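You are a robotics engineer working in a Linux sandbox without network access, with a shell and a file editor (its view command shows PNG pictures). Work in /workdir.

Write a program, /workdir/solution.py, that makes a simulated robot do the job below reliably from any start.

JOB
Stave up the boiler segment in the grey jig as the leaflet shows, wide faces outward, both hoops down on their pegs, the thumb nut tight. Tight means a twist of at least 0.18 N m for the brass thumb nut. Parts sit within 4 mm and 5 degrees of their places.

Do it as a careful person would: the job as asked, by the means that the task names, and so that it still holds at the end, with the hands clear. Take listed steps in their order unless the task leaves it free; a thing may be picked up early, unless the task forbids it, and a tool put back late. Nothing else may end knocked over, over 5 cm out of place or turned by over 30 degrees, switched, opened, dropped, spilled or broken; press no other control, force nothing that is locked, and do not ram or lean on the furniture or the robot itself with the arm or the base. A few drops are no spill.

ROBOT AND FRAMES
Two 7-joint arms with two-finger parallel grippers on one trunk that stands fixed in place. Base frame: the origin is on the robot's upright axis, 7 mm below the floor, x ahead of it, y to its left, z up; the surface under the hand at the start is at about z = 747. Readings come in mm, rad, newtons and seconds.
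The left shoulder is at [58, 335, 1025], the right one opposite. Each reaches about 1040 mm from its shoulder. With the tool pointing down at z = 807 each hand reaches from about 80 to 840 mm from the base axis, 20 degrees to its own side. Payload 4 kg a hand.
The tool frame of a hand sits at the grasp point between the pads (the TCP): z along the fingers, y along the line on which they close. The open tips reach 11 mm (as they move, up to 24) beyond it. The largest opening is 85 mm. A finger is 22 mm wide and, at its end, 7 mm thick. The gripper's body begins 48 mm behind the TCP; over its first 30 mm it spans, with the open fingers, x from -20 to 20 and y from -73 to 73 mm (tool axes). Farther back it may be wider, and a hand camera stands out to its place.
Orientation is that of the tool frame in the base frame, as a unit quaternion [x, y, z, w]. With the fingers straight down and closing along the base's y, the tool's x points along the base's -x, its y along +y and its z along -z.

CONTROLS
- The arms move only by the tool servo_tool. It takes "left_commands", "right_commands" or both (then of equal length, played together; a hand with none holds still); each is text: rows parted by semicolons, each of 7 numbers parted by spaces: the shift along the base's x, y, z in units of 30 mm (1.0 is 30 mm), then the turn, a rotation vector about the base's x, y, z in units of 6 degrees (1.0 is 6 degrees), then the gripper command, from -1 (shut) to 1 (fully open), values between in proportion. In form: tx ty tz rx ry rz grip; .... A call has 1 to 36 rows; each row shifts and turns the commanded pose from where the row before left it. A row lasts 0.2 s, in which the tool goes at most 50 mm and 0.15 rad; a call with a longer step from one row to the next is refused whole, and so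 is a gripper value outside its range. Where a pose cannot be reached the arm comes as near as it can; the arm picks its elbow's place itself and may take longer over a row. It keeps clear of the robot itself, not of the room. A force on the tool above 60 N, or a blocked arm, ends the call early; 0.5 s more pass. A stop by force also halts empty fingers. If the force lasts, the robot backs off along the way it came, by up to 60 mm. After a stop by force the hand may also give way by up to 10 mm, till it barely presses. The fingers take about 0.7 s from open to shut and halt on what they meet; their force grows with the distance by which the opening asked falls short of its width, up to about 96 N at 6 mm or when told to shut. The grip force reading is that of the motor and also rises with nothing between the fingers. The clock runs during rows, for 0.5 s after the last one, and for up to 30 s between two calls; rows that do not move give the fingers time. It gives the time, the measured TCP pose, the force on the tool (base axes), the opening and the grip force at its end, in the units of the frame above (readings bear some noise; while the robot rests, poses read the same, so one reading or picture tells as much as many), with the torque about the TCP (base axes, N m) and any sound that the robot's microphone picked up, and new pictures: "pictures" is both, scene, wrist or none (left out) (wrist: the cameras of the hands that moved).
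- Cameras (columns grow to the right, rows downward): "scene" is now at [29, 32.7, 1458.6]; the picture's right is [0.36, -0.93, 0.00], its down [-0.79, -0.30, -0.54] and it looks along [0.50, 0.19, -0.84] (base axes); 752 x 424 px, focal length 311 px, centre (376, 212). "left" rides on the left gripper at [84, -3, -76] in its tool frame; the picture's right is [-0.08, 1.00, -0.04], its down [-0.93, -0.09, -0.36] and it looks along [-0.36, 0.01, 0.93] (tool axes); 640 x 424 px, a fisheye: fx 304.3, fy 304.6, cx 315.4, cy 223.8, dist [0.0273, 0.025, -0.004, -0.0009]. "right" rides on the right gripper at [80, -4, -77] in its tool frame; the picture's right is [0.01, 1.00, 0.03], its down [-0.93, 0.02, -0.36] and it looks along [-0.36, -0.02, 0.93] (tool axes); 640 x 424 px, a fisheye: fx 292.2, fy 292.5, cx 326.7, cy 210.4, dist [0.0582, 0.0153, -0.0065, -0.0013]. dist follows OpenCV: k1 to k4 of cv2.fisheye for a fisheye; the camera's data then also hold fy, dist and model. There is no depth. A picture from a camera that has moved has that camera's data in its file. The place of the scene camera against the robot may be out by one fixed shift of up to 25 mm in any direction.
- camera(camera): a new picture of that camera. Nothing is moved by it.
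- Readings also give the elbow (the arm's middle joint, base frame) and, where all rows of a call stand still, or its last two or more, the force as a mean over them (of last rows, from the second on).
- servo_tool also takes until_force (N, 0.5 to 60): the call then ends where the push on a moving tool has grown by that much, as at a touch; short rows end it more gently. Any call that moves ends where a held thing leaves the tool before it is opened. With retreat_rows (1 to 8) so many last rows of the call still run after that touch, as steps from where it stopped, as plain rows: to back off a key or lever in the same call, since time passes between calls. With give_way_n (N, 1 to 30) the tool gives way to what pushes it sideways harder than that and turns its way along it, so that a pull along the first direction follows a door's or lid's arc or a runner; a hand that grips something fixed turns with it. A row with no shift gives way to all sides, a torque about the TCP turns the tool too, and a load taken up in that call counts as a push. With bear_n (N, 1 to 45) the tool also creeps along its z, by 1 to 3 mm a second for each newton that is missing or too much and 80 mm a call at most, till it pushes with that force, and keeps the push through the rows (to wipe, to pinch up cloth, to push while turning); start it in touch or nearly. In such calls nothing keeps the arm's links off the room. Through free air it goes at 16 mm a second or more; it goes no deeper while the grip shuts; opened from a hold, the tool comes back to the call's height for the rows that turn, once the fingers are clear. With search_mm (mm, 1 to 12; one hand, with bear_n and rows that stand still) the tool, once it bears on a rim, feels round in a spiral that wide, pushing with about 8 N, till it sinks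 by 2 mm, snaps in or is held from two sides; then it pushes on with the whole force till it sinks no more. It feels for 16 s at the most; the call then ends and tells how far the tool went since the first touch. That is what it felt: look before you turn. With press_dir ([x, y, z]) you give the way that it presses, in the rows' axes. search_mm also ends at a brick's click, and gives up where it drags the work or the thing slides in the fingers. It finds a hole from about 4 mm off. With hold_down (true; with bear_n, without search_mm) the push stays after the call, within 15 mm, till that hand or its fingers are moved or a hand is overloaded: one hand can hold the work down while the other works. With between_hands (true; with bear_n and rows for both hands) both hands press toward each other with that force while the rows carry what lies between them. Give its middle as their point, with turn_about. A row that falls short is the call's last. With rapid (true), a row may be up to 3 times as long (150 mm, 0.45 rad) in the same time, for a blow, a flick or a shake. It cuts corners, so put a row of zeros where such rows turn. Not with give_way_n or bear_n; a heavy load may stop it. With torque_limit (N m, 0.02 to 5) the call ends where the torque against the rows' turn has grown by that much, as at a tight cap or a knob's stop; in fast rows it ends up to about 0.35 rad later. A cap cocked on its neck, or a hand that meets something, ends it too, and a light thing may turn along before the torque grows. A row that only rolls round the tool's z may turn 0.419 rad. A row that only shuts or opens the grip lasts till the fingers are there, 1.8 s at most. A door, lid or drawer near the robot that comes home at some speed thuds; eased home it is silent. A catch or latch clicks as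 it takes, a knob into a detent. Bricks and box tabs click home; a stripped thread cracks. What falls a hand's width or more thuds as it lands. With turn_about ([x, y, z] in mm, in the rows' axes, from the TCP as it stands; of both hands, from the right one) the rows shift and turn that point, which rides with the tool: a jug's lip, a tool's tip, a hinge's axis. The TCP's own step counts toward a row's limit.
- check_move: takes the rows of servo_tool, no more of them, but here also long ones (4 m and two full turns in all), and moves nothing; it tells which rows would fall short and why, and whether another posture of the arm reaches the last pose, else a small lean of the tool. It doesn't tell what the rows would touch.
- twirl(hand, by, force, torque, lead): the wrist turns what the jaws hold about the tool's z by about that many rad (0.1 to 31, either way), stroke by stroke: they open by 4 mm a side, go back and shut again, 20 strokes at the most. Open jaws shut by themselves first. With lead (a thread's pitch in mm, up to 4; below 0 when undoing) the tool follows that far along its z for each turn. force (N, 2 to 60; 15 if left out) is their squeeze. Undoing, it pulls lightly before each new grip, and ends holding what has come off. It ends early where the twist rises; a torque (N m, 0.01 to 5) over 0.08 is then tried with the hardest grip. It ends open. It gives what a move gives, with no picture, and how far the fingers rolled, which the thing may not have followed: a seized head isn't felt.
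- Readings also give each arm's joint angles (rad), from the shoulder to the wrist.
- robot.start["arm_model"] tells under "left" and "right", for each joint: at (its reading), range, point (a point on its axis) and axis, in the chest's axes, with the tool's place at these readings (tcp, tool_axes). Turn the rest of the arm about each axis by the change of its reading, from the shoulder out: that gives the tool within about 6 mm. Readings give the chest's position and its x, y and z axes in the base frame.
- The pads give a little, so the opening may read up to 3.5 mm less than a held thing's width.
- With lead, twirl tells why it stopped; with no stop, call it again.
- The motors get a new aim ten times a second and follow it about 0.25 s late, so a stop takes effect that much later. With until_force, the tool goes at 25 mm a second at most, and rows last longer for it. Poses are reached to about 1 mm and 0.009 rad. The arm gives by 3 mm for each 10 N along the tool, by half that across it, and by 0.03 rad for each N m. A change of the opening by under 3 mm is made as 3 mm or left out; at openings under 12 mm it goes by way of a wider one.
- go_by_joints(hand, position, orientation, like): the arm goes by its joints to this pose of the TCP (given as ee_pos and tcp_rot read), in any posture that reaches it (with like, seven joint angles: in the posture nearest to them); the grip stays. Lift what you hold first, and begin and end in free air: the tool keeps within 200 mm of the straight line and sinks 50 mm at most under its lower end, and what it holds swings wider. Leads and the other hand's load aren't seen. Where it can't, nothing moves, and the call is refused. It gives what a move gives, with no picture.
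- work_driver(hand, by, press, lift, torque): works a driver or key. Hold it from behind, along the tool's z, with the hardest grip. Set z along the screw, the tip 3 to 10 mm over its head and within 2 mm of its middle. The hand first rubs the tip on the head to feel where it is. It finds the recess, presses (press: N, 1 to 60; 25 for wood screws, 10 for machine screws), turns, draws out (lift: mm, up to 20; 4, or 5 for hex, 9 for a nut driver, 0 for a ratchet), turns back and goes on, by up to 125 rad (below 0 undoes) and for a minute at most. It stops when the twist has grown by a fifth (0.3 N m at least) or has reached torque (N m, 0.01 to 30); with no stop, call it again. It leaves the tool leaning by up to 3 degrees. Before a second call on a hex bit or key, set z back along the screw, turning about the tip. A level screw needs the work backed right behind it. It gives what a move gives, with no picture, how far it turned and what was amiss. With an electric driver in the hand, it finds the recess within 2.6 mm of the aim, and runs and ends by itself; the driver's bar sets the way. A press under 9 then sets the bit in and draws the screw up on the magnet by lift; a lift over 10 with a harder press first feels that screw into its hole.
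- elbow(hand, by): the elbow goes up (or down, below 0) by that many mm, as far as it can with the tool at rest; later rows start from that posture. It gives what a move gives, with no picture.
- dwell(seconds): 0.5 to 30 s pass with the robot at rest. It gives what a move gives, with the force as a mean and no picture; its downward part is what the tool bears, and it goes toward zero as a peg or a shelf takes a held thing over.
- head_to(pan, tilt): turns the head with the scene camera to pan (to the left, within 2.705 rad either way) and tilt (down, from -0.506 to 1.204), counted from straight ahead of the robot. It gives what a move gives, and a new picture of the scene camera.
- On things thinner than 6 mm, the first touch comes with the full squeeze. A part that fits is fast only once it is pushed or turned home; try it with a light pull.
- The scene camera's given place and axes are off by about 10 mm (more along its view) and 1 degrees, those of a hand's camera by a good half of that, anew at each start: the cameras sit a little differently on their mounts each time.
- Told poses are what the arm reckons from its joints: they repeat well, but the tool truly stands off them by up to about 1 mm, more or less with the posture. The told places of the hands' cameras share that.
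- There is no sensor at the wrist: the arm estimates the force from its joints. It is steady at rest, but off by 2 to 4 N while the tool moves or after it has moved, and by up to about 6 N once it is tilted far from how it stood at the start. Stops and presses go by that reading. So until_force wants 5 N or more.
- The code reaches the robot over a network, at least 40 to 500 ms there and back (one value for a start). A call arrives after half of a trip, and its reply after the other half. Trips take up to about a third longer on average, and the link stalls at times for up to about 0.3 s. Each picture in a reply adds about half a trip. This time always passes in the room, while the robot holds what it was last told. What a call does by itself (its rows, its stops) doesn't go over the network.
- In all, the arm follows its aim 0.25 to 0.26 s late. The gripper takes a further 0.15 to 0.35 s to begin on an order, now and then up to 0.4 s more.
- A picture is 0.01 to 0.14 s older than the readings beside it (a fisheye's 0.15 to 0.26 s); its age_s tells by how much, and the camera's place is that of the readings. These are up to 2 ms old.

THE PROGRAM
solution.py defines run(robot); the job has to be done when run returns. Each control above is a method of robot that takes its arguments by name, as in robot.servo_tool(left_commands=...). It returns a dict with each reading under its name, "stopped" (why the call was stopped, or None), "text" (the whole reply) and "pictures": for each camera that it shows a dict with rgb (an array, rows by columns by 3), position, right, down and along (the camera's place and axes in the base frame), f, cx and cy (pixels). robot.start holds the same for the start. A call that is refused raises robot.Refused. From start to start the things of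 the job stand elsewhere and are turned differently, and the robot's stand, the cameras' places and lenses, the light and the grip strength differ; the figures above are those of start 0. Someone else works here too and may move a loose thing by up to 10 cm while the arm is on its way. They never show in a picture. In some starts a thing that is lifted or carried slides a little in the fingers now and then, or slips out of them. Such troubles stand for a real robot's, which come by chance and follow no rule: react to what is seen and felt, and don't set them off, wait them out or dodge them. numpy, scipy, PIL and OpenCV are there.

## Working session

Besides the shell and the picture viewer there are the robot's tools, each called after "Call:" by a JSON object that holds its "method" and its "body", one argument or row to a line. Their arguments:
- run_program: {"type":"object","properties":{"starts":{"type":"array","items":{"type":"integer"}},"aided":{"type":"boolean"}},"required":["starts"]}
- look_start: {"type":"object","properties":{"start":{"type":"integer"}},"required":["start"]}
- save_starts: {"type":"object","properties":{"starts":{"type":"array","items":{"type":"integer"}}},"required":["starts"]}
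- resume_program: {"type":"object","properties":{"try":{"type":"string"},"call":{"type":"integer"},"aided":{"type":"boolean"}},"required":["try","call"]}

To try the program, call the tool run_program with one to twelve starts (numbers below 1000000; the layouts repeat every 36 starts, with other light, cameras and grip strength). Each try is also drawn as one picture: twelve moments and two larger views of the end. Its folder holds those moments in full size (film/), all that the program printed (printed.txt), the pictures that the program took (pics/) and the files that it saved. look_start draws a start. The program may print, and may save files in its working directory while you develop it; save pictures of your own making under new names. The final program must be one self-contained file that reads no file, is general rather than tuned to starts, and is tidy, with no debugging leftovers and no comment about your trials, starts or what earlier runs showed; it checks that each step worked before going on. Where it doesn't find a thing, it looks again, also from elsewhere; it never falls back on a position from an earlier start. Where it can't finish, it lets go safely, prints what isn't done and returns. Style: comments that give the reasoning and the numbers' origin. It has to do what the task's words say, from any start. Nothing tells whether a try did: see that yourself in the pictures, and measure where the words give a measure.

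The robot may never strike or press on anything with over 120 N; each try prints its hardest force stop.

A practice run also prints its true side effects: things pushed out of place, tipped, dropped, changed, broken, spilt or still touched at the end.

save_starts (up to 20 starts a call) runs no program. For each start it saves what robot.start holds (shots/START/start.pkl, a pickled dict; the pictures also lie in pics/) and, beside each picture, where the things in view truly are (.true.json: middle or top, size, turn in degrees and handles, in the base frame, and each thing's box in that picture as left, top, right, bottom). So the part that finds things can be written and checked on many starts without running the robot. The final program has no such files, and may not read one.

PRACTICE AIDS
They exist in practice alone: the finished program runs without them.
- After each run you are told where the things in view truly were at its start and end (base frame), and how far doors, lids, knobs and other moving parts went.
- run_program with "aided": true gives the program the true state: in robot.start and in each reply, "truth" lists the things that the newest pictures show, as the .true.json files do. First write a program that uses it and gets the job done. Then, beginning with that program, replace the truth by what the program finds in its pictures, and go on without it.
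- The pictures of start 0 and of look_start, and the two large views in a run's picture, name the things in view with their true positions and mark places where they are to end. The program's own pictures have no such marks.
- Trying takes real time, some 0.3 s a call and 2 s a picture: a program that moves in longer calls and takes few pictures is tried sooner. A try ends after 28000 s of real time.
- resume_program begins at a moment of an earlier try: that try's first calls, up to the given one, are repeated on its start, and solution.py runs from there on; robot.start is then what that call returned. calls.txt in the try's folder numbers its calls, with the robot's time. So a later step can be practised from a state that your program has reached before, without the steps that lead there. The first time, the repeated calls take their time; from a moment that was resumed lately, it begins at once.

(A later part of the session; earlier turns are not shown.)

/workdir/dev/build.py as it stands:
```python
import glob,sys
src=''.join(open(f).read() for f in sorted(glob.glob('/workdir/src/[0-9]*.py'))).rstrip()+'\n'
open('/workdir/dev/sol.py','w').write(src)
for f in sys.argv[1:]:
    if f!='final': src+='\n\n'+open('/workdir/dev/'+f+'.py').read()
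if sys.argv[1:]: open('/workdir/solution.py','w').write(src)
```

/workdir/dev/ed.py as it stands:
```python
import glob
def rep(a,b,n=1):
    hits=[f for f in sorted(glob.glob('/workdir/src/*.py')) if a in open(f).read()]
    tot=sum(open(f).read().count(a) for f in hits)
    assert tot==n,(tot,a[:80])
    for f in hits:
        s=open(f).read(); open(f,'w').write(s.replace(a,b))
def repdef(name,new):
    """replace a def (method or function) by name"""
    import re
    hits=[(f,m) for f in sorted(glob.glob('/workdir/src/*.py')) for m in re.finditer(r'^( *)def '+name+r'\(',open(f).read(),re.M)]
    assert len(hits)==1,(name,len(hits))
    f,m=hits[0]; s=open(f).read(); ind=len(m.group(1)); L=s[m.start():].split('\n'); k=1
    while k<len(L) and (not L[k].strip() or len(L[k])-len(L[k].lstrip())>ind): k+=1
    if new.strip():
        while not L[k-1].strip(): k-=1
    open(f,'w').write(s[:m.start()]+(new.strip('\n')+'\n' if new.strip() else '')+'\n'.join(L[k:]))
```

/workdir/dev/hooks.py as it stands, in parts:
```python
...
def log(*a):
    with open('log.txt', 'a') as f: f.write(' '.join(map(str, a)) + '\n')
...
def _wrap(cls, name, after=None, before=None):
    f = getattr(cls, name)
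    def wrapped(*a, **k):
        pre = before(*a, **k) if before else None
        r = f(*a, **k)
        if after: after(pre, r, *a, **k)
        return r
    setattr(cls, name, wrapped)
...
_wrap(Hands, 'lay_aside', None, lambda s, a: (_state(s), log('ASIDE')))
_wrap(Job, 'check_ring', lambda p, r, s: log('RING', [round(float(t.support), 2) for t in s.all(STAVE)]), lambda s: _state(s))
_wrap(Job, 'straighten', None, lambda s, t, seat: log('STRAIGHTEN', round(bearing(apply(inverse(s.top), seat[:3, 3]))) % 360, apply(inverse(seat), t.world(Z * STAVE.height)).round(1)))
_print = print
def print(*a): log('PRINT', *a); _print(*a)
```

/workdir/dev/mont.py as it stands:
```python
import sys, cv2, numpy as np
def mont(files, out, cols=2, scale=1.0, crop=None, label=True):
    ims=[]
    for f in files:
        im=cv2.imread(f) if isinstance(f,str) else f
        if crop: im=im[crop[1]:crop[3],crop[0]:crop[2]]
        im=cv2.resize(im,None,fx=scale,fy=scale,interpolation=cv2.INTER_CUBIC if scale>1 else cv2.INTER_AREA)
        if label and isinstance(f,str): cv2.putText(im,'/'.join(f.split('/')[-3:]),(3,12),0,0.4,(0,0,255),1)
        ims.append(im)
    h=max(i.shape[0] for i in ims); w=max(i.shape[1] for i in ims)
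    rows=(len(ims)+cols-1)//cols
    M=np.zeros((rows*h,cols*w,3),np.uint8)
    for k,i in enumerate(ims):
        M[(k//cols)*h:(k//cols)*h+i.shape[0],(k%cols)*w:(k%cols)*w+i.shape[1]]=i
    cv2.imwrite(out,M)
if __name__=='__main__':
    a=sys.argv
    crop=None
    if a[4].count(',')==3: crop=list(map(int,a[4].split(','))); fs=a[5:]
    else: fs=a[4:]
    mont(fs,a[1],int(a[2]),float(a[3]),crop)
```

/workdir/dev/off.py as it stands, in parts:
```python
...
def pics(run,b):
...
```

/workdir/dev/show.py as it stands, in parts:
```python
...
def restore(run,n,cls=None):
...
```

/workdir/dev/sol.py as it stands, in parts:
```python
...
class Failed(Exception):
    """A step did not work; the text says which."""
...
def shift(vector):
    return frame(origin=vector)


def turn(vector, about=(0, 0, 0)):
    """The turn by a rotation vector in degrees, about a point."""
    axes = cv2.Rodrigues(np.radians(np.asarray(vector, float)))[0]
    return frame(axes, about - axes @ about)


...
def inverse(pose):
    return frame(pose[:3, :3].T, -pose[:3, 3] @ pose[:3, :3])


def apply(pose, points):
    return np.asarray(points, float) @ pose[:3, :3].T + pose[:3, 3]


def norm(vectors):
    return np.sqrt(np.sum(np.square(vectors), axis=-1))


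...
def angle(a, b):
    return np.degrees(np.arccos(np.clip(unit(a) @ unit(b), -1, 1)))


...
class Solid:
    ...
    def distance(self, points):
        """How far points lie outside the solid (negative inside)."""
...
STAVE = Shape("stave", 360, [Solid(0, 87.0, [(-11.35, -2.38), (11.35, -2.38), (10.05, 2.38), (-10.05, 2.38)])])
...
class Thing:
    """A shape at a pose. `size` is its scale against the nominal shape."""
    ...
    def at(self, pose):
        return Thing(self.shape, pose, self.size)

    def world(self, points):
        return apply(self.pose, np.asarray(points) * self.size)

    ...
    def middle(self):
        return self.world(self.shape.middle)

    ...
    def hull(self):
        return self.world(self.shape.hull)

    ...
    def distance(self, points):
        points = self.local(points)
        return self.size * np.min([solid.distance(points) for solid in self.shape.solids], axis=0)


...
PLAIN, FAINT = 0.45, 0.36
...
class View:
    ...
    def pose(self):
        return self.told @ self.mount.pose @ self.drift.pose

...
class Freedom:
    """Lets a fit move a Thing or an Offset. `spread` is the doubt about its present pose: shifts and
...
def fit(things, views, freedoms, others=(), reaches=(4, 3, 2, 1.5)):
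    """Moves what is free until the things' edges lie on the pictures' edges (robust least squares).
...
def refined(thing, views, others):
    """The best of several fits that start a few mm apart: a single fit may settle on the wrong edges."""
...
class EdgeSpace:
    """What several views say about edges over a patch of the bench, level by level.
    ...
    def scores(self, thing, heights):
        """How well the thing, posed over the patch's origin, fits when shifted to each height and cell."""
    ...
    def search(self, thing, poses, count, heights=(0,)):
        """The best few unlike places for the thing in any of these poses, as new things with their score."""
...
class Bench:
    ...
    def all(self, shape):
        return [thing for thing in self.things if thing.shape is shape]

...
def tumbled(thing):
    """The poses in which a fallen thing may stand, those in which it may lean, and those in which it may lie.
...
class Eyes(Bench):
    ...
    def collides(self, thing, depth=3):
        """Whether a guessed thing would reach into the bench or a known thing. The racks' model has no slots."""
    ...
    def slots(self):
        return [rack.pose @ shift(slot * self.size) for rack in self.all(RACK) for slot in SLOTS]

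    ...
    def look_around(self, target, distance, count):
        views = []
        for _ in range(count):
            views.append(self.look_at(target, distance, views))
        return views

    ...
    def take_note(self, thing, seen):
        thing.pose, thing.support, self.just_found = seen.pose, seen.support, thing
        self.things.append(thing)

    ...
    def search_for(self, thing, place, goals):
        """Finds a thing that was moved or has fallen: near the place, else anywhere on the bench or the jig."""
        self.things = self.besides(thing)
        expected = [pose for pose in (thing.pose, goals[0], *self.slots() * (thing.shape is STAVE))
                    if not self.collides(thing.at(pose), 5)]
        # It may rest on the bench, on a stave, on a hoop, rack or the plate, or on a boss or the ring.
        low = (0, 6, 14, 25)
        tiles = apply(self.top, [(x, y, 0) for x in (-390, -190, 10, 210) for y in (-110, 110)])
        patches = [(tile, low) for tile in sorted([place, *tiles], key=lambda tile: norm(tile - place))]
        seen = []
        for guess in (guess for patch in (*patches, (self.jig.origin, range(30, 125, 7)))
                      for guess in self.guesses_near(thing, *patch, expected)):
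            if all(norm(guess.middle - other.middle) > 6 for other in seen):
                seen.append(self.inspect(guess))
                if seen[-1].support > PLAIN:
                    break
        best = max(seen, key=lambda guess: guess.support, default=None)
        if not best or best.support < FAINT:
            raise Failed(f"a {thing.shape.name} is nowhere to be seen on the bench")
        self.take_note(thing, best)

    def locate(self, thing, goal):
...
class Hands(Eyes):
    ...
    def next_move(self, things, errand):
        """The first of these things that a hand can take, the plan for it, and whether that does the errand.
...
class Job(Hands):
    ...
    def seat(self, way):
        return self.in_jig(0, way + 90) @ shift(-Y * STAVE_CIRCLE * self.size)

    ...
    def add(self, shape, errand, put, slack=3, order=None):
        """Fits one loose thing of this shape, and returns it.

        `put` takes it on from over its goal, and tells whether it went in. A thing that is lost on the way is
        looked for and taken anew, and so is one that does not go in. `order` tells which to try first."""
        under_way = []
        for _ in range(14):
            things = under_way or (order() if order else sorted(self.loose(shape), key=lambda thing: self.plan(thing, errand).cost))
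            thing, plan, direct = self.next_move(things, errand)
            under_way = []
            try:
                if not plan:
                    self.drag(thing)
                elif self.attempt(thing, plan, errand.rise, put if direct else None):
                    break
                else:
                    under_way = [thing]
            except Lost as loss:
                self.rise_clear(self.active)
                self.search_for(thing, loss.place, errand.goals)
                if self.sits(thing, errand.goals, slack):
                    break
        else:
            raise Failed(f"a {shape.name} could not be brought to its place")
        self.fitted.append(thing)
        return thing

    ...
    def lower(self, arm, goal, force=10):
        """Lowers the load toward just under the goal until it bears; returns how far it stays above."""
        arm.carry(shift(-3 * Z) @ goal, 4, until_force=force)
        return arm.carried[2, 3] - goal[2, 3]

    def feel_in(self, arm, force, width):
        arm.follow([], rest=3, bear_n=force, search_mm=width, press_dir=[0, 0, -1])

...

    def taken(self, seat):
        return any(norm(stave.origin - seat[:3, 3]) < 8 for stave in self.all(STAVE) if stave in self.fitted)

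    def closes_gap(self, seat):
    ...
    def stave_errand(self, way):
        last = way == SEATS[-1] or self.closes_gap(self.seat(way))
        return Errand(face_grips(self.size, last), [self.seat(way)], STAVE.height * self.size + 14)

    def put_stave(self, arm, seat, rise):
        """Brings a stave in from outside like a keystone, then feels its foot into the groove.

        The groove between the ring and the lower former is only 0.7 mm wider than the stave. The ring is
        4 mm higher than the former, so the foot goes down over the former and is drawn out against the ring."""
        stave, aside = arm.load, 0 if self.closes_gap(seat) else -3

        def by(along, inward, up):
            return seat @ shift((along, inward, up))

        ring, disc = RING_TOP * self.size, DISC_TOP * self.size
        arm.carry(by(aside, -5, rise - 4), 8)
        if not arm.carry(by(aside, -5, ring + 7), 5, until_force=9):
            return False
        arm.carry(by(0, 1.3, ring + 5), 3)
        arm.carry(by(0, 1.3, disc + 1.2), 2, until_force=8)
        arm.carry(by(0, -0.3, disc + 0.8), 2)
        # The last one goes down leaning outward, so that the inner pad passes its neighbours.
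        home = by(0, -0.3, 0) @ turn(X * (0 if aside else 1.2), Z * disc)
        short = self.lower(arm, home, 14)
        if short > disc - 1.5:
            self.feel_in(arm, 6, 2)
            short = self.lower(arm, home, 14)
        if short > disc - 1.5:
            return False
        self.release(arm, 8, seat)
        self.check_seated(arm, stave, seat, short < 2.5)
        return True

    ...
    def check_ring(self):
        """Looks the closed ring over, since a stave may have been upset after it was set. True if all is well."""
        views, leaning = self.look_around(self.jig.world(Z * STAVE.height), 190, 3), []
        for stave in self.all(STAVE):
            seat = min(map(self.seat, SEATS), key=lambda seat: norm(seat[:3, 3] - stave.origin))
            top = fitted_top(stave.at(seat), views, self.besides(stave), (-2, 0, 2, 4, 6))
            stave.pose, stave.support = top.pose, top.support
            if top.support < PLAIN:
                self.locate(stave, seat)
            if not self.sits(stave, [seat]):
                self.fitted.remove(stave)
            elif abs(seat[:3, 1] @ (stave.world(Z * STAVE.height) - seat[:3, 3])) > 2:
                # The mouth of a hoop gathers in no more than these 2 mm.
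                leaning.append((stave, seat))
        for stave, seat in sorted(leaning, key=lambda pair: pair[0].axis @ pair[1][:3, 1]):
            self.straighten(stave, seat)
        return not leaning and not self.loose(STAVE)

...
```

```bash
cd /workdir/dev && cat ../src/2_vision.py
```

```text
# ----------------------------------------------------------------------------------------------
# Seeing
# ----------------------------------------------------------------------------------------------

# Shares of a model's edge points that find an edge: a chance fit over several views stays under SURE.
# LIKELY is enough for a thing that is expected at just that place.
SURE, LIKELY = 0.56, 0.42
# The same for `outlined`: a chance fit stays under PLAIN, a true one in dim light is still over FAINT.
PLAIN, FAINT = 0.45, 0.36


def sample(image, pixels, how=cv2.INTER_LINEAR):
    pixels = pixels.astype(np.float32)
    return cv2.remap(image, pixels[..., 0], pixels[..., 1], how)


class Offset:
    """A small correction to a camera's told pose, in the camera's own frame."""

    def __init__(self):
        self.pose = np.eye(4)


class View:
    """One picture with its camera. `mount` is shared by a camera's views, `drift` is this view's own."""

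    def __init__(self, picture, mount, tool=None, opening=None):
        left, _, right = np.linalg.svd(np.array([picture[key] for key in ("right", "down", "along")]).T)
        self.told = frame(left @ right, picture["position"])
        self.mount, self.drift, self.tool = mount, Offset(), tool
        self.focal = np.array([picture["f"], picture.get("fy", picture["f"])])
        self.centre = np.array([picture["cx"], picture["cy"]])
        self.bend = picture.get("dist") if picture.get("model") == "fisheye" else None
        self.rgb = np.array(picture["rgb"], np.uint8)
        self.clear = self._clear_part(opening)

    def _clear_part(self, opening):
        """The pixels that show the room: not the border, the fisheye's dark rim or the own fingers."""
        rows, columns = np.indices(self.rgb.shape[:2])
        clear = np.zeros(rows.shape, np.uint8)
        clear[4:-4, 4:-4] = 1
        if self.tool is not None:
            clear[np.hypot(columns - self.centre[0], rows - self.centre[1]) > 305] = 0
            balls = finger_balls(opening)
            centres = apply(self.tool, balls[:, :3])
            radii = self.focal[0] * balls[:, 3] / norm(centres - self.eye) + 2
            for pixel, radius in zip(self.project(centres), radii):
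                cv2.circle(clear, tuple(np.rint(pixel).astype(int).tolist()), int(radius), 0, -1)
        return clear

    @property
    def pose(self):
        return self.told @ self.mount.pose @ self.drift.pose

    @property
    def eye(self):
        return self.pose[:3, 3]

    def project(self, points):
        seen = apply(inverse(self.pose), points)
        if self.bend is None:
            return self.centre + self.focal * seen[..., :2] / np.maximum(seen[..., 2:], 1e-3)
        off_axis = norm(seen[..., :2]) + 1e-9
        theta = np.arctan2(off_axis, seen[..., 2])
        bent = theta * np.polyval([*self.bend[::-1], 1], np.minimum(theta, 1.4) ** 2)
        return self.centre + self.focal * seen[..., :2] * (bent / off_axis)[..., None]

    def shows(self, points):
        return sample(self.clear, self.project(np.atleast_2d(points))[None], cv2.INTER_NEAREST)[0] > 0

    def edge_map(self, blur, known):
        """Per pixel: the doubled angle of the edge there as a vector of length 0 to 1, and 1 if clear.

        Each edge is scaled by its own contrast, so that light and colours hardly matter. The edges of
        the known things are left out."""
        image = cv2.GaussianBlur(self.rgb.astype(np.float32), (0, 0), 0.8)
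        dx, dy = (cv2.Scharr(image, -1, *order) / 32 for order in ((1, 0), (0, 1)))
        xx, xy, yy = (np.einsum("ijk,ijk->ij", a, b) for a, b in ((dx, dx), (dx, dy), (dy, dy)))
        grain = 4 * np.median((xx + yy)[self.clear > 0]) + 4
        contrast = cv2.dilate(xx + yy, np.ones((3, 3))) + grain
        edges = np.dstack([xx - yy, 2 * xy]) * (self.clear / contrast)[..., None]
        for thing in known:
            points, tangents = thing.edges(self.eye, known)
            dashes = self.project(np.stack([points - 4 * tangents, points + 4 * tangents], 1))
            cv2.polylines(edges, list(np.rint(dashes).astype(np.int32)), False, (0, 0), 3)
        edges = cv2.GaussianBlur(edges, (0, 0), blur) * np.hypot(1, blur / 0.8)
        return np.dstack([edges / np.maximum(1, norm(edges))[..., None], self.clear]).astype(np.float32)

    def nearest_edges(self, pixels, normals, reach):
        """Along each normal: how far off the best edge within reach lies, and its weight from 0 to 1."""
        steps = np.arange(-reach - 1, reach + 1.01, 0.5)
        lines = pixels[:, None] + normals[:, None] * steps[:, None]
        image = cv2.GaussianBlur(self.rgb.astype(np.float32), (0, 0), 0.5)
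        along = normals[:, None, ::-1] * (-1, 1)
        profile = np.mean([sample(image, lines + along * aside, cv2.INTER_CUBIC)
                           for aside in (-1.5, -0.5, 0.5, 1.5)], axis=0)
        slope = norm(profile[:, 2:] - profile[:, :-2])
        before, here, after = slope[:, :-2], slope[:, 1:-1], slope[:, 2:]
        merit = np.sqrt(here) * (here > before) * (here >= after) * np.exp(-0.7 * (steps[2:-2] / reach) ** 2)
        best = np.arange(len(pixels)), merit.argmax(1)
        vertex = 0.25 * (before - after)[best] / np.minimum((before - 2 * here + after)[best], -1e-6)
        # Grain alone makes slopes of about 4 grey levels a pixel.
        weight = np.clip((here[best] - 4) / 8, 0, 1) * (merit[best] > 0)
        return steps[2:-2][best[1]] + np.clip(vertex, -0.5, 0.5), weight

    def match(self, thing, others, reach):
        """Pairs the thing's visible edge points with edges of the picture.

        Returns the points, how many pixels each moves across its edge per mm, the misses and the weights."""
        points, tangents = thing.edges(self.eye, others)
        if len(points):
            keep = self.shows(points) & (np.abs(np.sum(tangents * unit(points - self.eye), 1)) < 0.99)
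            points, tangents = points[keep], tangents[keep]
        if not len(points):
            return points, points, np.zeros(0), np.zeros(0)
        pixels = self.project(points)
        rates = (self.project(points[:, None] + 0.01 * np.eye(3)) - pixels[:, None]) / 0.01
        normals = unit(np.einsum("ij,ijk->ik", tangents, rates))[:, ::-1] * (-1, 1)
        return (points, np.einsum("ijk,ik->ij", rates, normals), *self.nearest_edges(pixels, normals, reach))


class Freedom:
    """Lets a fit move a Thing or an Offset. `spread` is the doubt about its present pose: shifts and
    turns along the axes of `basis` (a camera's own for an Offset), then the relative size."""

    def __init__(self, target, shifts, turns, basis=None, size=0.0):
        self.target, self.basis = target, basis
        self.spread = np.r_[np.broadcast_to(shifts, 3), np.radians(np.broadcast_to(turns, 3)), size]
        if basis is None and isinstance(target, Thing):
            self.basis = shift(target.middle)

    def effect(self, thing, view, points, rates):
        """Pixels that the matched points move for one spread of each freedom."""
        if self.target is thing:
            basis, sign = self.basis, 1
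        elif self.target is view.mount or self.target is view.drift:
            basis, sign = view.pose, -1
        else:
            return np.zeros((len(points), 7))
        moments = np.cross(points - basis[:3, 3], rates)
        growth = np.sum((points - thing.origin) * rates, 1)
        return sign * np.c_[rates @ basis[:3, :3], moments @ basis[:3, :3], growth] * self.spread

    def move(self, step):
        step = step * self.spread
        change = shift(step[:3]) @ turn(np.degrees(step[3:6]))
        if self.basis is None:
            self.target.pose = self.target.pose @ change
        else:
            self.target.pose = self.basis @ change @ inverse(self.basis) @ self.target.pose
            self.target.size *= 1 + step[6]


def fit(things, views, freedoms, others=(), reaches=(4, 3, 2, 1.5)):
    """Moves what is free until the things' edges lie on the pictures' edges (robust least squares).

    Leaves in each thing's `support` the share of its visible edge points that found an edge."""
    moved = np.zeros(7 * len(freedoms))
    for reach in reaches:
        matches = [(thing, view, *view.match(thing, [*things, *others], reach)) for thing in things for view in views]
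        effects = np.vstack([np.hstack([freedom.effect(*match[:4]) for freedom in freedoms]) for match in matches])
        misses, weights = (np.concatenate([match[column] for match in matches]) for column in (4, 5))
        step = np.zeros_like(moved)
        for tolerance in reach * (0.2 + 0.5 ** np.arange(1, 8)):
            weighted = effects.T * (2 * weights / (1 + ((misses - effects @ step) / tolerance) ** 2))
            step = np.linalg.solve(weighted @ effects + np.eye(len(step)), weighted @ misses - moved)
        moved += step
        for freedom, part in zip(freedoms, step.reshape(-1, 7)):
            freedom.move(part)
    hits = weights * (np.abs(misses - effects @ step) < 0.8)
    for thing in things:
        own = np.concatenate([np.full(len(match[2]), match[0] is thing) for match in matches])
        thing.support = hits[own].sum() / max(own.sum(), 12)


def outlined(thing, views, others):
    """From 0 to 1, how well the views show the thing's edges, as a whole and on its weakest side.

    A false fit along the edge of a tray or the bench has its long sides but no ends."""
    matches = [view.match(thing, others, 1.5) for view in views]
    points, rates, misses, weights = (np.concatenate(column) for column in zip(*matches))
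    outward = rates @ thing.pose[:3, :3] * np.sum(rates * (points - thing.middle), 1)[:, None]
    sides, hits = np.c_[outward, -outward].argmax(1), weights * np.exp(-misses ** 2)
    counts = np.bincount(sides, minlength=6)
    shares = (np.bincount(sides, hits, 6) / (counts + 3))[counts >= min(12, np.sort(counts)[2])]
    return np.sqrt(shares.min() * hits.sum() / (len(hits) + 25))


def fitted_top(stave, views, others, leans=(0,)):
    """The top of a standing stave, fitted by itself. Its support is brought to the scale of `outlined`."""
    tops = [Thing(STAVE_TOP, stave.pose @ turn(X * lean), stave.size) for lean in leans]
    for top in tops:
        fit([top], views, [Freedom(top, (0.3, 0.3, 0.5), (1, 0.3, 2), top.pose)], others, (3, 2, 1.5))
        top.support -= 0.28
    return max(tops, key=lambda top: top.support)


def refined(thing, views, others):
    """The best of several fits that start a few mm apart: a single fit may settle on the wrong edges."""
    flips = (0, 180) if thing.shape is STAVE else (0,)
    for step in (6, 3):
        # Most things come to rest flat on one of their faces.
        normal = max([*thing.pose[:3, :3].T, *-thing.pose[:3, :3].T], key=lambda axis: axis[2])
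        flat = turn(swing(normal, Z), thing.middle) @ thing.pose
        poses = [thing.pose @ shift(step * way) for way in (0 * Z, X, -X, Y, -Y, Z, -Z)]
        poses += [shift(step * way) @ flat for way in (0 * Z, Z, -Z)]
        poses += [turn(1.5 * step * way, thing.middle) @ thing.pose for way in (X, -X, Y, -Y) if thing.shape is HOOP]
        guesses = [thing.at(pose @ turn(Z * flip)) for pose in poses for flip in flips]
        for guess in guesses:
            fit([guess], views, [Freedom(guess, 3, 8)], others, (4, 3, 2, 1.5, 1.5))
            guess.support += outlined(guess, views, others)
        thing = max(guesses, key=lambda guess: guess.support)
    thing.support = outlined(thing, views, others)
    if thing.shape is STAVE and thing.stands:
        thing.support = max(thing.support, fitted_top(thing, views, others).support)
    return thing


def bevel(stave, view):
    """How much crisper the ends of a stave's top look along the model's bevels than along the opposite ones.

    It is in grey levels, and below 0 if the wide face is on the other side. Grain alone gives up to 1."""
    image = cv2.GaussianBlur(view.rgb.astype(np.float32), (0, 0), 0.6)
    (wide, near), (narrow, far) = STAVE.solids[0].corners[1:3]
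    across, total = np.linspace(-1.7, 1.7, 7)[:, None], 0
    for end, slant in itertools.product((1, -1), repeat=2):
        along = (wide + narrow) / 2 + slant * across * (narrow - wide) / (far - near) + np.linspace(-2, 2, 17)
        points = stave.world(np.dstack(np.broadcast_arrays(end * along, across, STAVE.height)))
        profile = sample(image, view.project(points), cv2.INTER_CUBIC).mean(0)
        total += slant * norm(profile[2:] - profile[:-2]).max() * view.shows(points[3, 8])[0]
    return total


def drifts(views):
    """The arm's told pose is true to about half a mm, differently in each posture."""
    return [Freedom(view.drift, 0.4, 0.06) for view in views]


class EdgeSpace:
    """What several views say about edges over a patch of the bench, level by level.

    A cell holds a quadratic form whose value for a direction tells how well an edge in that direction,
    through that cell, agrees with the pictures. A shape is then tried at every cell at once."""

    PAIRS = ([0, 1, 2, 0, 0, 1], [0, 1, 2, 1, 2, 2])

    def __init__(self, views, patch, half, cell, known=()):
        self.views, self.patch, self.cell, self.known, self.levels = views, patch, cell, known, {}
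        self.xs, self.ys = (np.arange(-side, side + cell, cell) for side in np.broadcast_to(half, 2))
        self.maps = [view.edge_map(max(0.6, 0.6 * cell * view.focal[0] / (view.eye[2] - patch[2, 3])), known)
                     for view in views]

    def level(self, index):
        if index not in self.levels:
            cells = np.dstack(np.broadcast_arrays(self.xs[None], self.ys[:, None], index * self.cell))
            total, count = 0, 0
            first, second = self.PAIRS
            for view, edge_map in zip(self.views, self.maps):
                seen = sample(edge_map, view.project(apply(self.patch, cells)))
                camera = inverse(self.patch) @ view.pose
                rays = unit(cells - camera[:3, 3]).astype(np.float32)
                right, down, along = camera[:3, :3].T.astype(np.float32)
                # The picture's right and down, carried from the optical axis over to each ray.
                carry = (rays + along) / (1.001 + rays @ along)[..., None]
                right, down = (axis - carry * (rays @ axis)[..., None] for axis in (right, down))
                cosine, sine = seen[..., :1], seen[..., 1:2]
                total = total + (down[..., first] * (cosine * down - sine * right)[..., second]
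                                 - right[..., first] * (cosine * right + sine * down)[..., second])
                count = count + seen[..., 2:]
            self.levels[index] = total / np.maximum(count, min(2, len(self.views)))
            for thing in self.known:
                self.levels[index][thing.distance(apply(self.patch, cells)) < -self.cell] = (-1, -1, -1, 0, 0, 0)
        return self.levels[index]

    def scores(self, thing, heights):
        """How well the thing, posed over the patch's origin, fits when shifted to each height and cell."""
        eyes = [thing.middle + 300 * Z + 130 * heading(way) for way in (30, 150, 270)]
        points, tangents = (np.vstack(part) for part in zip(*(thing.edges(eye) for eye in eyes)))
        forms = tangents[:, self.PAIRS[0]] * tangents[:, self.PAIRS[1]] * (1, 1, 1, 2, 2, 2)
        cells, owner = np.unique(np.rint(points / self.cell).astype(int), axis=0, return_inverse=True)
        weights = np.zeros((len(cells), 6), np.float32)
        # From above an upright edge is seen much shortened, and counts that much less.
        np.add.at(weights, owner.ravel(), forms / np.sum(1 - 0.75 * tangents[:, 2] ** 2))
        rim = np.abs(cells[:, :2]).max()
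        rows, columns = len(self.ys) - 2 * rim, len(self.xs) - 2 * rim
        for height in heights:
            raised = cells + (rim, rim, round(height / self.cell))
            yield np.pad(sum(self.level(z)[y:y + rows, x:x + columns] @ weight
                             for (x, y, z), weight in zip(raised, weights)), rim)

    def search(self, thing, poses, count, heights=(0,)):
        """The best few unlike places for the thing in any of these poses, as new things with their score."""
        found = []
        for pose in poses:
            for height, scores in zip(heights, self.scores(thing.at(pose), heights)):
                peaks = np.argwhere((scores == cv2.dilate(scores, np.ones((9, 9)))) & (scores > 0.05))
                for row, column in peaks[np.argsort(-scores[tuple(peaks.T)])[:min(count, 6)]]:
                    found.append(thing.at(self.patch @ shift((self.xs[column], self.ys[row], height)) @ pose))
                    found[-1].support = scores[row, column]
        best = []
        for guess in sorted(found, key=lambda guess: -guess.support):
            if len(best) < count and all(norm(guess.middle - other.middle) > 4 * self.cell
                                         or angle(guess.axis, other.axis) > 20 for other in best):
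                best.append(guess)
        return best
```

```bash
cd /workdir/dev && python3 build.py && grep -c reach_round sol.py && python3 show.py /tmp/a.png 020_2:198,200,202,204,207,209,211,213 -r 90 -z 50 -s 380; grep -n 'FOUND\|LOST\|INSPECT' ../runs/020_start2/log.txt | head -14 | cut -c1-150
```

```text
3
120:INSPECT stave 0.0 > 0.69 [-21.3 -36.6  58.5] z [-0.  0.  1.] true (1.0, 0.2, -0.1) tilt 0/0
298:INSPECT stave 0.0 > 0.15 [17.  32.  55.9] z [-0.01 -0.01  1.  ] true (-14.4, -4.2, 3.5) tilt 22/1
300:LOST stave [21. 37. 58.]
395:INSPECT stave 0.48 > 0.27 [-262.5    5.5    7.2] z [ 1.   -0.06  0.05] 
404:INSPECT stave 0.39 > 0.07 [-253.8   65.    39.6] z [-0.58  0.2   0.79] 
413:INSPECT stave 0.41 > 0.09 [-250.7   67.4   37.1] z [-0.65  0.18  0.74] 
434:INSPECT stave 0.44 > 0.41 [-569.5  119.7   45.6] z [ 0.03 -0.32  0.95] 
468:INSPECT stave 0.41 > 0.03 [-25.2 158.5 107.4] z [ 0.78 -0.53  0.34] 
477:INSPECT stave 0.37 > 0.11 [  2.8 143.6 131.1] z [ 0.58 -0.6   0.55] 
478:FOUND 0.41 [-569.5  119.7   45.6] axes z [ 0.03 -0.32  0.95]
546:INSPECT stave 0.0 > 0.67 [ -54.1 -131.1   44.9] z [-0.    0.01  1.  ] true (0.7, 1.6, 0.4) tilt 0/0
613:INSPECT stave 0.0 > 0.47 [-200.  -136.8   44.3] z [-0. -0.  1.] true (1.6, 1.9, 1.1) tilt 0/0
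757:INSPECT stave 0.0 > 0.45 [-194.9 -139.2   44.6] z [-0.  0.  1.] true (1.1, 1.2, 0.8) tilt 0/0
824:INSPECT stave 0.0 > 0.15 [-209.4 -141.8   44. ] z [0.09 0.02 1.  ] 
```

View /tmp/a.png

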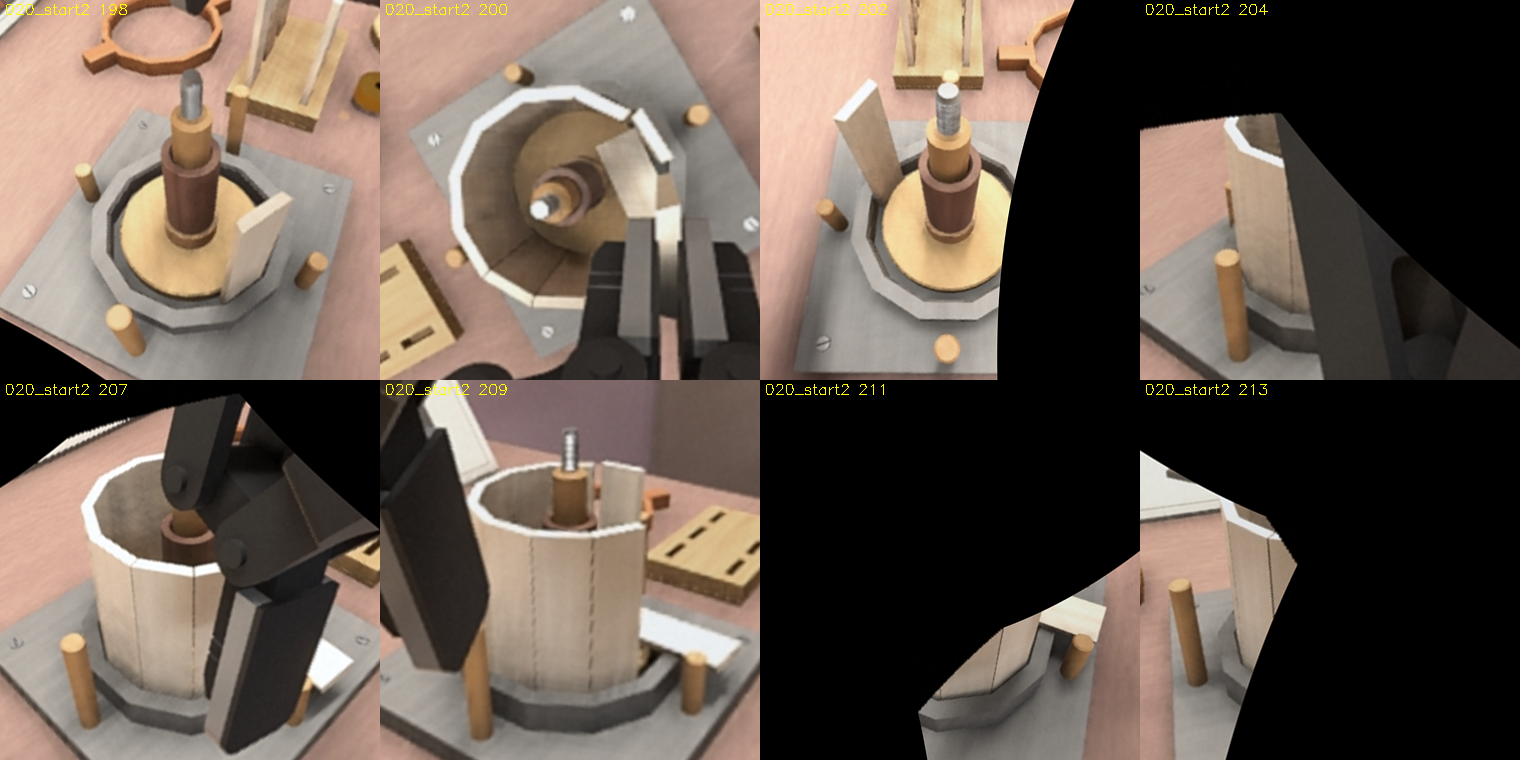

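```bash
cd /workdir/dev && cat off.py
```

```text
from sol import *
from mock import Mock
import glob,json,pickle,re,time,sys
from mont import mont
np.set_printoptions(suppress=True,precision=2,linewidth=220)
def pics(run,b):
    meta=pickle.load(open(f'/workdir/runs/{run}/meta.pkl','rb')); out={}
    cs=iter([int(l.split()[0][1:]) for l in open(f'/workdir/runs/{run}/log.txt') if l[0]=='#' and ' camer ' in l])
    for f in sorted(glob.glob(f'/workdir/runs/{run}/pics/*.png')):
        n,h=re.search(r'(\d+)_(\w+)\.png',f.split('/')[-1]).groups(); n=int(n)
        if n==0 or h=='scene': continue
        n=next(cs)
        def mk(f=f,n=n,h=h):
            p=json.load(open(f[:-4]+'.json')); p['rgb']=cv2.imread(f)[...,::-1]; m=meta[n]
            return View(p,b.arms[h=='right'].mount,frame(Rotation.from_quat(m[h+'_tcp_rot']).as_matrix(),m[h+'_ee_pos']),m[h+'_gripper_width'])
        out[n]=mk; mk.file=f
    return out
def draw(v,things,others=(),size=500,pad=12):
    ms=[v.match(t,[*things,*others],1.5) for t in things]; P=np.vstack([m[0] for m in ms]); e=np.concatenate([m[2] for m in ms]); w=np.concatenate([m[3] for m in ms])
    uv=v.project(P if len(P) else things[0].middle[None]); c=(uv.min(0)+uv.max(0))/2; h=(uv.max(0)-uv.min(0)).max()/2+pad; k=size/2/h
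    M=np.array([[k,0,size/2-k*c[0]],[0,k,size/2-k*c[1]]]); im=cv2.warpAffine(v.rgb[...,::-1].copy(),M,(size,size),flags=cv2.INTER_CUBIC)
    for p,ee,ww in zip(uv@M[:,:2].T+M[:,2],e,w): cv2.circle(im,tuple(np.round(p).astype(int).tolist()),1,(255,0,0) if ww<.3 else (0,255,0) if abs(ee)<.8 else (0,0,255),-1)
    return im
def bench(run):
    k=int(run.split('start')[1]); b=Bench(Mock(k)); b.find_jig(); P=pics(run,b); ns=sorted(P)
    vs=[P[n]() for n in ns[:14]]; b.calibrate([a.first_view for a in b.arms]+vs[:10]); return b,vs
```

```bash
cd /workdir/dev && sed -i "s|sorted(glob.glob(f'/workdir/runs/{run}/pics/\*.png')):|sorted(glob.glob(f'/workdir/runs/{run}/pics/*.png'),key=lambda f:int(f.split('/')[-1].split('_')[0])):|" off.py && python3 show.py /tmp/a.png 020_2:187,198,200,202,207,209,211,213 -r 90 -z 50 -s 380
```

```text
(no output)
```

View /tmp/a.png

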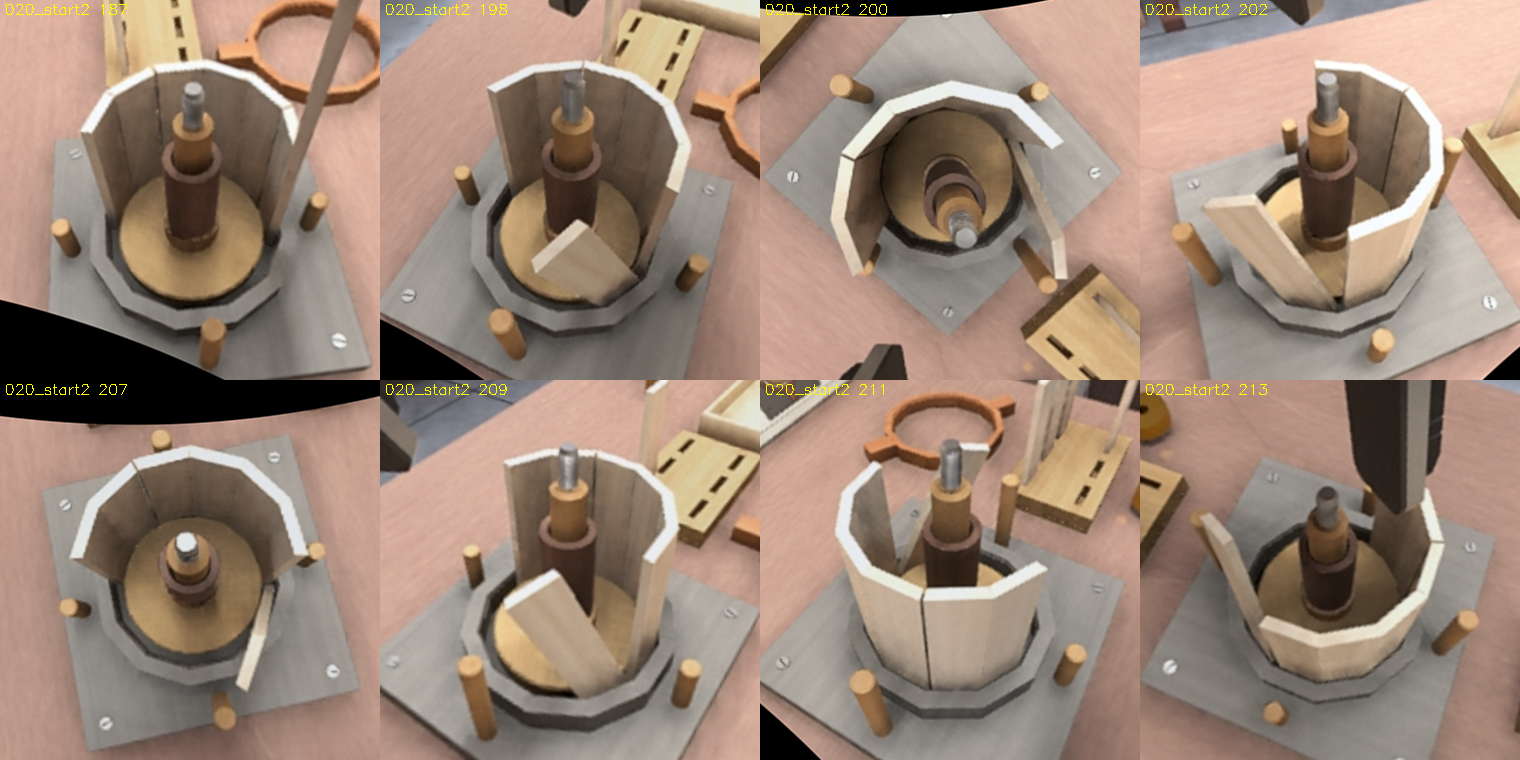

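```bash
cd /workdir/dev && cat > /tmp/t.py <<'EOF'
from show import *
run='020_start2'
b=restore(run,205); P=pics(run,b); views=[P[n]() for n in sorted(P) if 206<=n<=218][:6]; print([n for n in sorted(P) if 206<=n<=218])
for v in views: fit([b.jig],[v],[Freedom(v.drift,0.6,0.06)],b.things)
print(len(b.all(STAVE)))
thing=Thing(STAVE,b.seat(60),b.size)
g=max((refined(thing.at(b.seat(60)@shift((-3,0,3))@turn(Y*a)),views,b.things) for a in (-20,-25)),key=lambda g:g.support)
print('true',g.support,apply(inverse(b.top),g.middle),g.pose[2,:3],b.collides(g),b.collides(g,5),g.hull[:,2].min()-b.level,[round(min(o.distance(g.hull).min(),g.distance(o.hull).min()),1) for o in b.things])
place=np.r_[thing.middle[:2],b.level]
space=EdgeSpace(views,shift(place),130+STAVE.extent,3,b.things)
for poses in tumbled(thing):
    t=time.time(); r=space.search(thing,poses,40,(0,6,14,25)); print(len(poses),time.time()-t)
    for i,q in enumerate(r):
        if i<3 or norm(q.middle-g.middle)<20: print(i,round(q.support,2),(q.middle-g.middle).round(),round(angle(q.axis,g.axis)),round(angle(q.pose[:3,0],g.pose[:3,0])),b.collides(q,5))
p=shift(-place)@g.pose; p[:2,3]-=(g.middle-place)[:2]
s=next(space.scores(thing.at(p),[0])); print(s.max())
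EOF
python3 - < /tmp/t.py
```

```text
[207, 209, 211, 213, 215, 217]
11
true 0.7431147021513395 [31.55 25.82 59.09] [ 0.36 -0.1   0.93] False False 13.327683916262117 [np.float64(-0.6), np.float64(85.8), np.float64(130.4), np.float64(217.0), np.float64(121.9), np.float64(110.8), np.float64(151.3), np.float64(385.1), np.float64(341.0), np.float64(151.5), np.float64(76.0), np.float64(111.1), np.float64(146.2), np.float64(156.5), np.float64(0.8), np.float64(22.7), np.float64(71.5), np.float64(70.9), np.float64(58.2), np.float64(38.5), np.float64(19.5), np.float64(-0.5)]
304 3.106482982635498
0 0.36 [125. 141.  10.] 52 57 False
1 0.3 [131. 129.  11.] 44 113 False
2 0.29 [110. 123.  11.] 44 52 False
748 2.7344765663146973
0 0.55 [ 143. -123.  -33.] 50 108 False
1 0.54 [ 119. -138.  -33.] 50 108 False
2 0.47 [ 155. -114.  -31.] 54 129 False
568 2.0983338356018066
0 0.61 [ 152. -132.  -49.] 103 98 False
1 0.61 [ 152. -132.  -49.] 77 82 False
2 0.58 [ 146. -126.  -38.] 59 99 False
0.19537023
```

```bash
cd /workdir/dev && python3 - <<'EOF'
from ed import *
rep('''                    break
                else:
                    under_way = [thing]
''','''                    break
                elif direct:
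                    # What does not go in may be blocked by a stave that was upset.
                    self.check_ring()
                else:
                    under_way = [thing]
''')
rep('''        """Looks the closed ring over, since a stave may have been upset after it was set. True if all is well."""
        views, leaning = self.look_around(self.jig.world(Z * STAVE.height), 190, 3), []
        for stave in self.all(STAVE):
''','''        """Looks the ring over, since a stave may have been upset after it was set. True if it is whole and straight."""
        views, leaning = self.look_around(self.jig.world(Z * STAVE.height), 190, 3), []
        for stave in self.ring:
''')
rep('''    def taken(self, seat):
        return any(norm(stave.origin - seat[:3, 3]) < 8 for stave in self.all(STAVE) if stave in self.fitted)
''','''    @property
    def ring(self):
        return [stave for stave in self.all(STAVE) if stave in self.fitted]

    def taken(self, seat):
        return any(norm(stave.origin - seat[:3, 3]) < 8 for stave in self.ring)
''')
rep('''        short = self.lower(arm, home, 14)
        if short > disc - 1.5:
            self.feel_in(arm, 6, 2)
            short = self.lower(arm, home, 14)
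        if short > disc - 1.5:
''','''        short = self.lower(arm, home, 14)
        if short > 4:
            self.feel_in(arm, 6, 2)
            short = self.lower(arm, home, 14)
        if short > disc - 1.5:
''')
rep('''        expected = [pose for pose in (thing.pose, goals[0], *self.slots() * (thing.shape is STAVE))
                    if not self.collides(thing.at(pose), 5)]
''','''        expected = [thing.pose, goals[0]]
        if thing.shape is STAVE:
            # An upright stave shows little from above. It stays so only with its foot in a slot or the groove.
            expected += self.slots() + [goals[0] @ shift(Z * abs(tilt) / 5) @ turn(axis * tilt, 10 * Z)
                                        for axis in (X, Y) for tilt in range(-34, 35, 4)]
        expected = [pose for pose in expected if not self.collides(thing.at(pose), 5)]
''')
rep('''        best = max(seen, key=lambda guess: guess.support, default=None)
        if not best or best.support < FAINT:
            raise Failed(f"a {thing.shape.name} is nowhere to be seen on the bench")
        self.take_note(thing, best)
''','''        # A faint likeness is believed only near the place.
        seen = [guess for guess in seen if guess.support > (FAINT if norm((guess.middle - place)[:2]) < 200 else PLAIN)]
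        if not seen:
            raise Failed(f"a {thing.shape.name} is nowhere to be seen on the bench")
        self.take_note(thing, max(seen, key=lambda guess: guess.support))
''')
EOF
python3 build.py; cat > /tmp/t.py <<'EOF'
from show import *
run='020_start2'
b=restore(run,205); P=pics(run,b); views=[P[n]() for n in sorted(P) if 206<=n<=218][:6]
for v in views: fit([b.jig],[v],[Freedom(v.drift,0.6,0.06)],b.things)
it=iter(views); b.look_at=lambda *a,**k: next(it)
def insp(g): print('inspect',g.support,apply(inverse(b.top),g.middle),g.pose[2,:3]); return g
b.inspect=insp
thing=Thing(STAVE,b.seat(60),b.size); t=time.time()
b.search_for(thing,thing.middle,[b.seat(60)]); print(time.time()-t)
r=b.next_move([thing],b.stave_errand(60)); print(r[1].cost,r[1].arm and r[1].arm.side,r[2],time.time()-t)
EOF
python3 - < /tmp/t.py
```

```text
inspect 0.7589133409411933 [31.61 25.71 59.31] [ 0.36 -0.1   0.93]
21.84605360031128
1.5597475702154493 left True 21.859497785568237
```

```bash
cd /workdir/dev && python3 - <<'EOF'
s=open('hooks.py').read()
s=s.replace("round(float(t.support), 2) for t in s.all(STAVE)]","round(float(t.support), 2) for t in s.ring]")
s=s.replace("_print = print","_wrap(Job, 'level_hoop', None, lambda s, *a: log('LEVEL'))\n_print = print")
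open('hooks.py','w').write(s)
EOF
python3 build.py hooks slide; cat sm.py
```

```text
"""compact summary of what is unusual: sm.py 013 [start] [all]"""
import sys,re,glob,numpy as np
ALLROWS='all' in sys.argv; A=[a for a in sys.argv if a!='all']
for f in sorted(glob.glob(f'/workdir/runs/{A[1]}_start{A[2] if A[2:] else "*"}/log.txt')):
    L=open(f).read().split('\n'); row=''; n=''; odd=False; T=[l.split()[1] for l in L if l[:1]=='#'][-1]; lows=[]
    print('==',f.split('/')[-2],T,'s',*[l[:10] for l in L if l.startswith('cpu')],*['ring%.2f'%min(eval(l[5:])) for l in L if l.startswith('RING')])
    def fl(v): return ','.join('%g'%x for x in v)
    def flush():
        global row,odd
        if row and (odd or ALLROWS): print(row)
        row='';odd=False
    for i,l in enumerate(L):
        w=l.split()
        if not w or w[0] in ('off','SURVEY','cpu','RING','FOUND'): continue
        if l[0]=='#':
            n=w[0]
            if 'lower/carry' in l and L[i+1].startswith('     off'):
                o=eval(L[i+1][8:]); row+=' low(%g,%g,%.1f)'%(o[0],o[1],o[2]-3); odd|=abs(o[2]-3)>2.5 and 'hoop' not in row
            elif 'feel_in' in l: row+=' FEEL'+(re.search(r'touch: (\[.*?\])',l) or [0,''])[1]; odd=True
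            elif w[3]=='twirl': row+=' tw%s'%re.search(r'rolled: (\S+)',l)[1][:4]+'!'*('stopped' in l)
            elif 'stopped' in l or 'sound' in l or 'reach' in l: row+=' STOP(%s %s %s)'%(n,w[4],l[l.index(']',l.index(' j ['))+1:][:70].strip()); odd=True
        elif w[0]=='PICK':
            flush(); row=n+' '+w[1][:5]+' '+re.search(r'(left|right)',l)[1][0]+re.search(r'tilt (\d+)',l)[1]
            to=[float(x) for x in re.search(r'to \[(.*)\]',l)[1].split()]
            if abs(to[1])>60: row+=' RELAY(%s)'%fl(to); odd=True
        elif w[0]=='confirm':
            m=re.search(r'(\S+) (\[.*\])',l); v=eval(m[2]); row+=' c'+m[1]+('(%s)'%fl(v) if max(map(abs,v))>2.9 else ''); odd|=float(m[1])<.45 or max(map(abs,v))>3.5
        elif w[0]=='inhand':
            m=re.search(r'(\S+) (\S+) (\[.*\]) \|(?: true (\(.*\)) tilt (\S+)/(\S+))?',l); v=eval(m[3]); row+=' h'+('' if 'stave' in row else m[2])+('(%s)'%fl(v) if max(map(abs,v))>1.7 else '')
            odd|=max(map(abs,v))>2.3
            if m[4] and (max(map(abs,np.array(eval(m[4]))-(0,0,1)))>2.2 or abs(min(float(m[5]),180-float(m[5]))-min(float(m[6]),180-float(m[6])))>1.5): row+=' TRUE%s %s/%s'%(fl(eval(m[4])),m[5],m[6]); odd=True
        elif w[0]=='INJ': row+=' *'+w[1]
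        elif w[0]=='PRESS':
            if w[1]=='short': z=[x[2] for x in eval(l[12:l.index(']]')+2])]; row+=' press(%s)'%fl(z); odd|=max(z)>2
        else:
            odd=True; flush(); print('  '+re.sub(r'(\.\d)\d?(?=[ \]]*[-\d. ]*\])',r'\1',re.sub(r' +',' ',l).replace('INSPECT','I').replace('[ ','['))[:170])
    flush()
```

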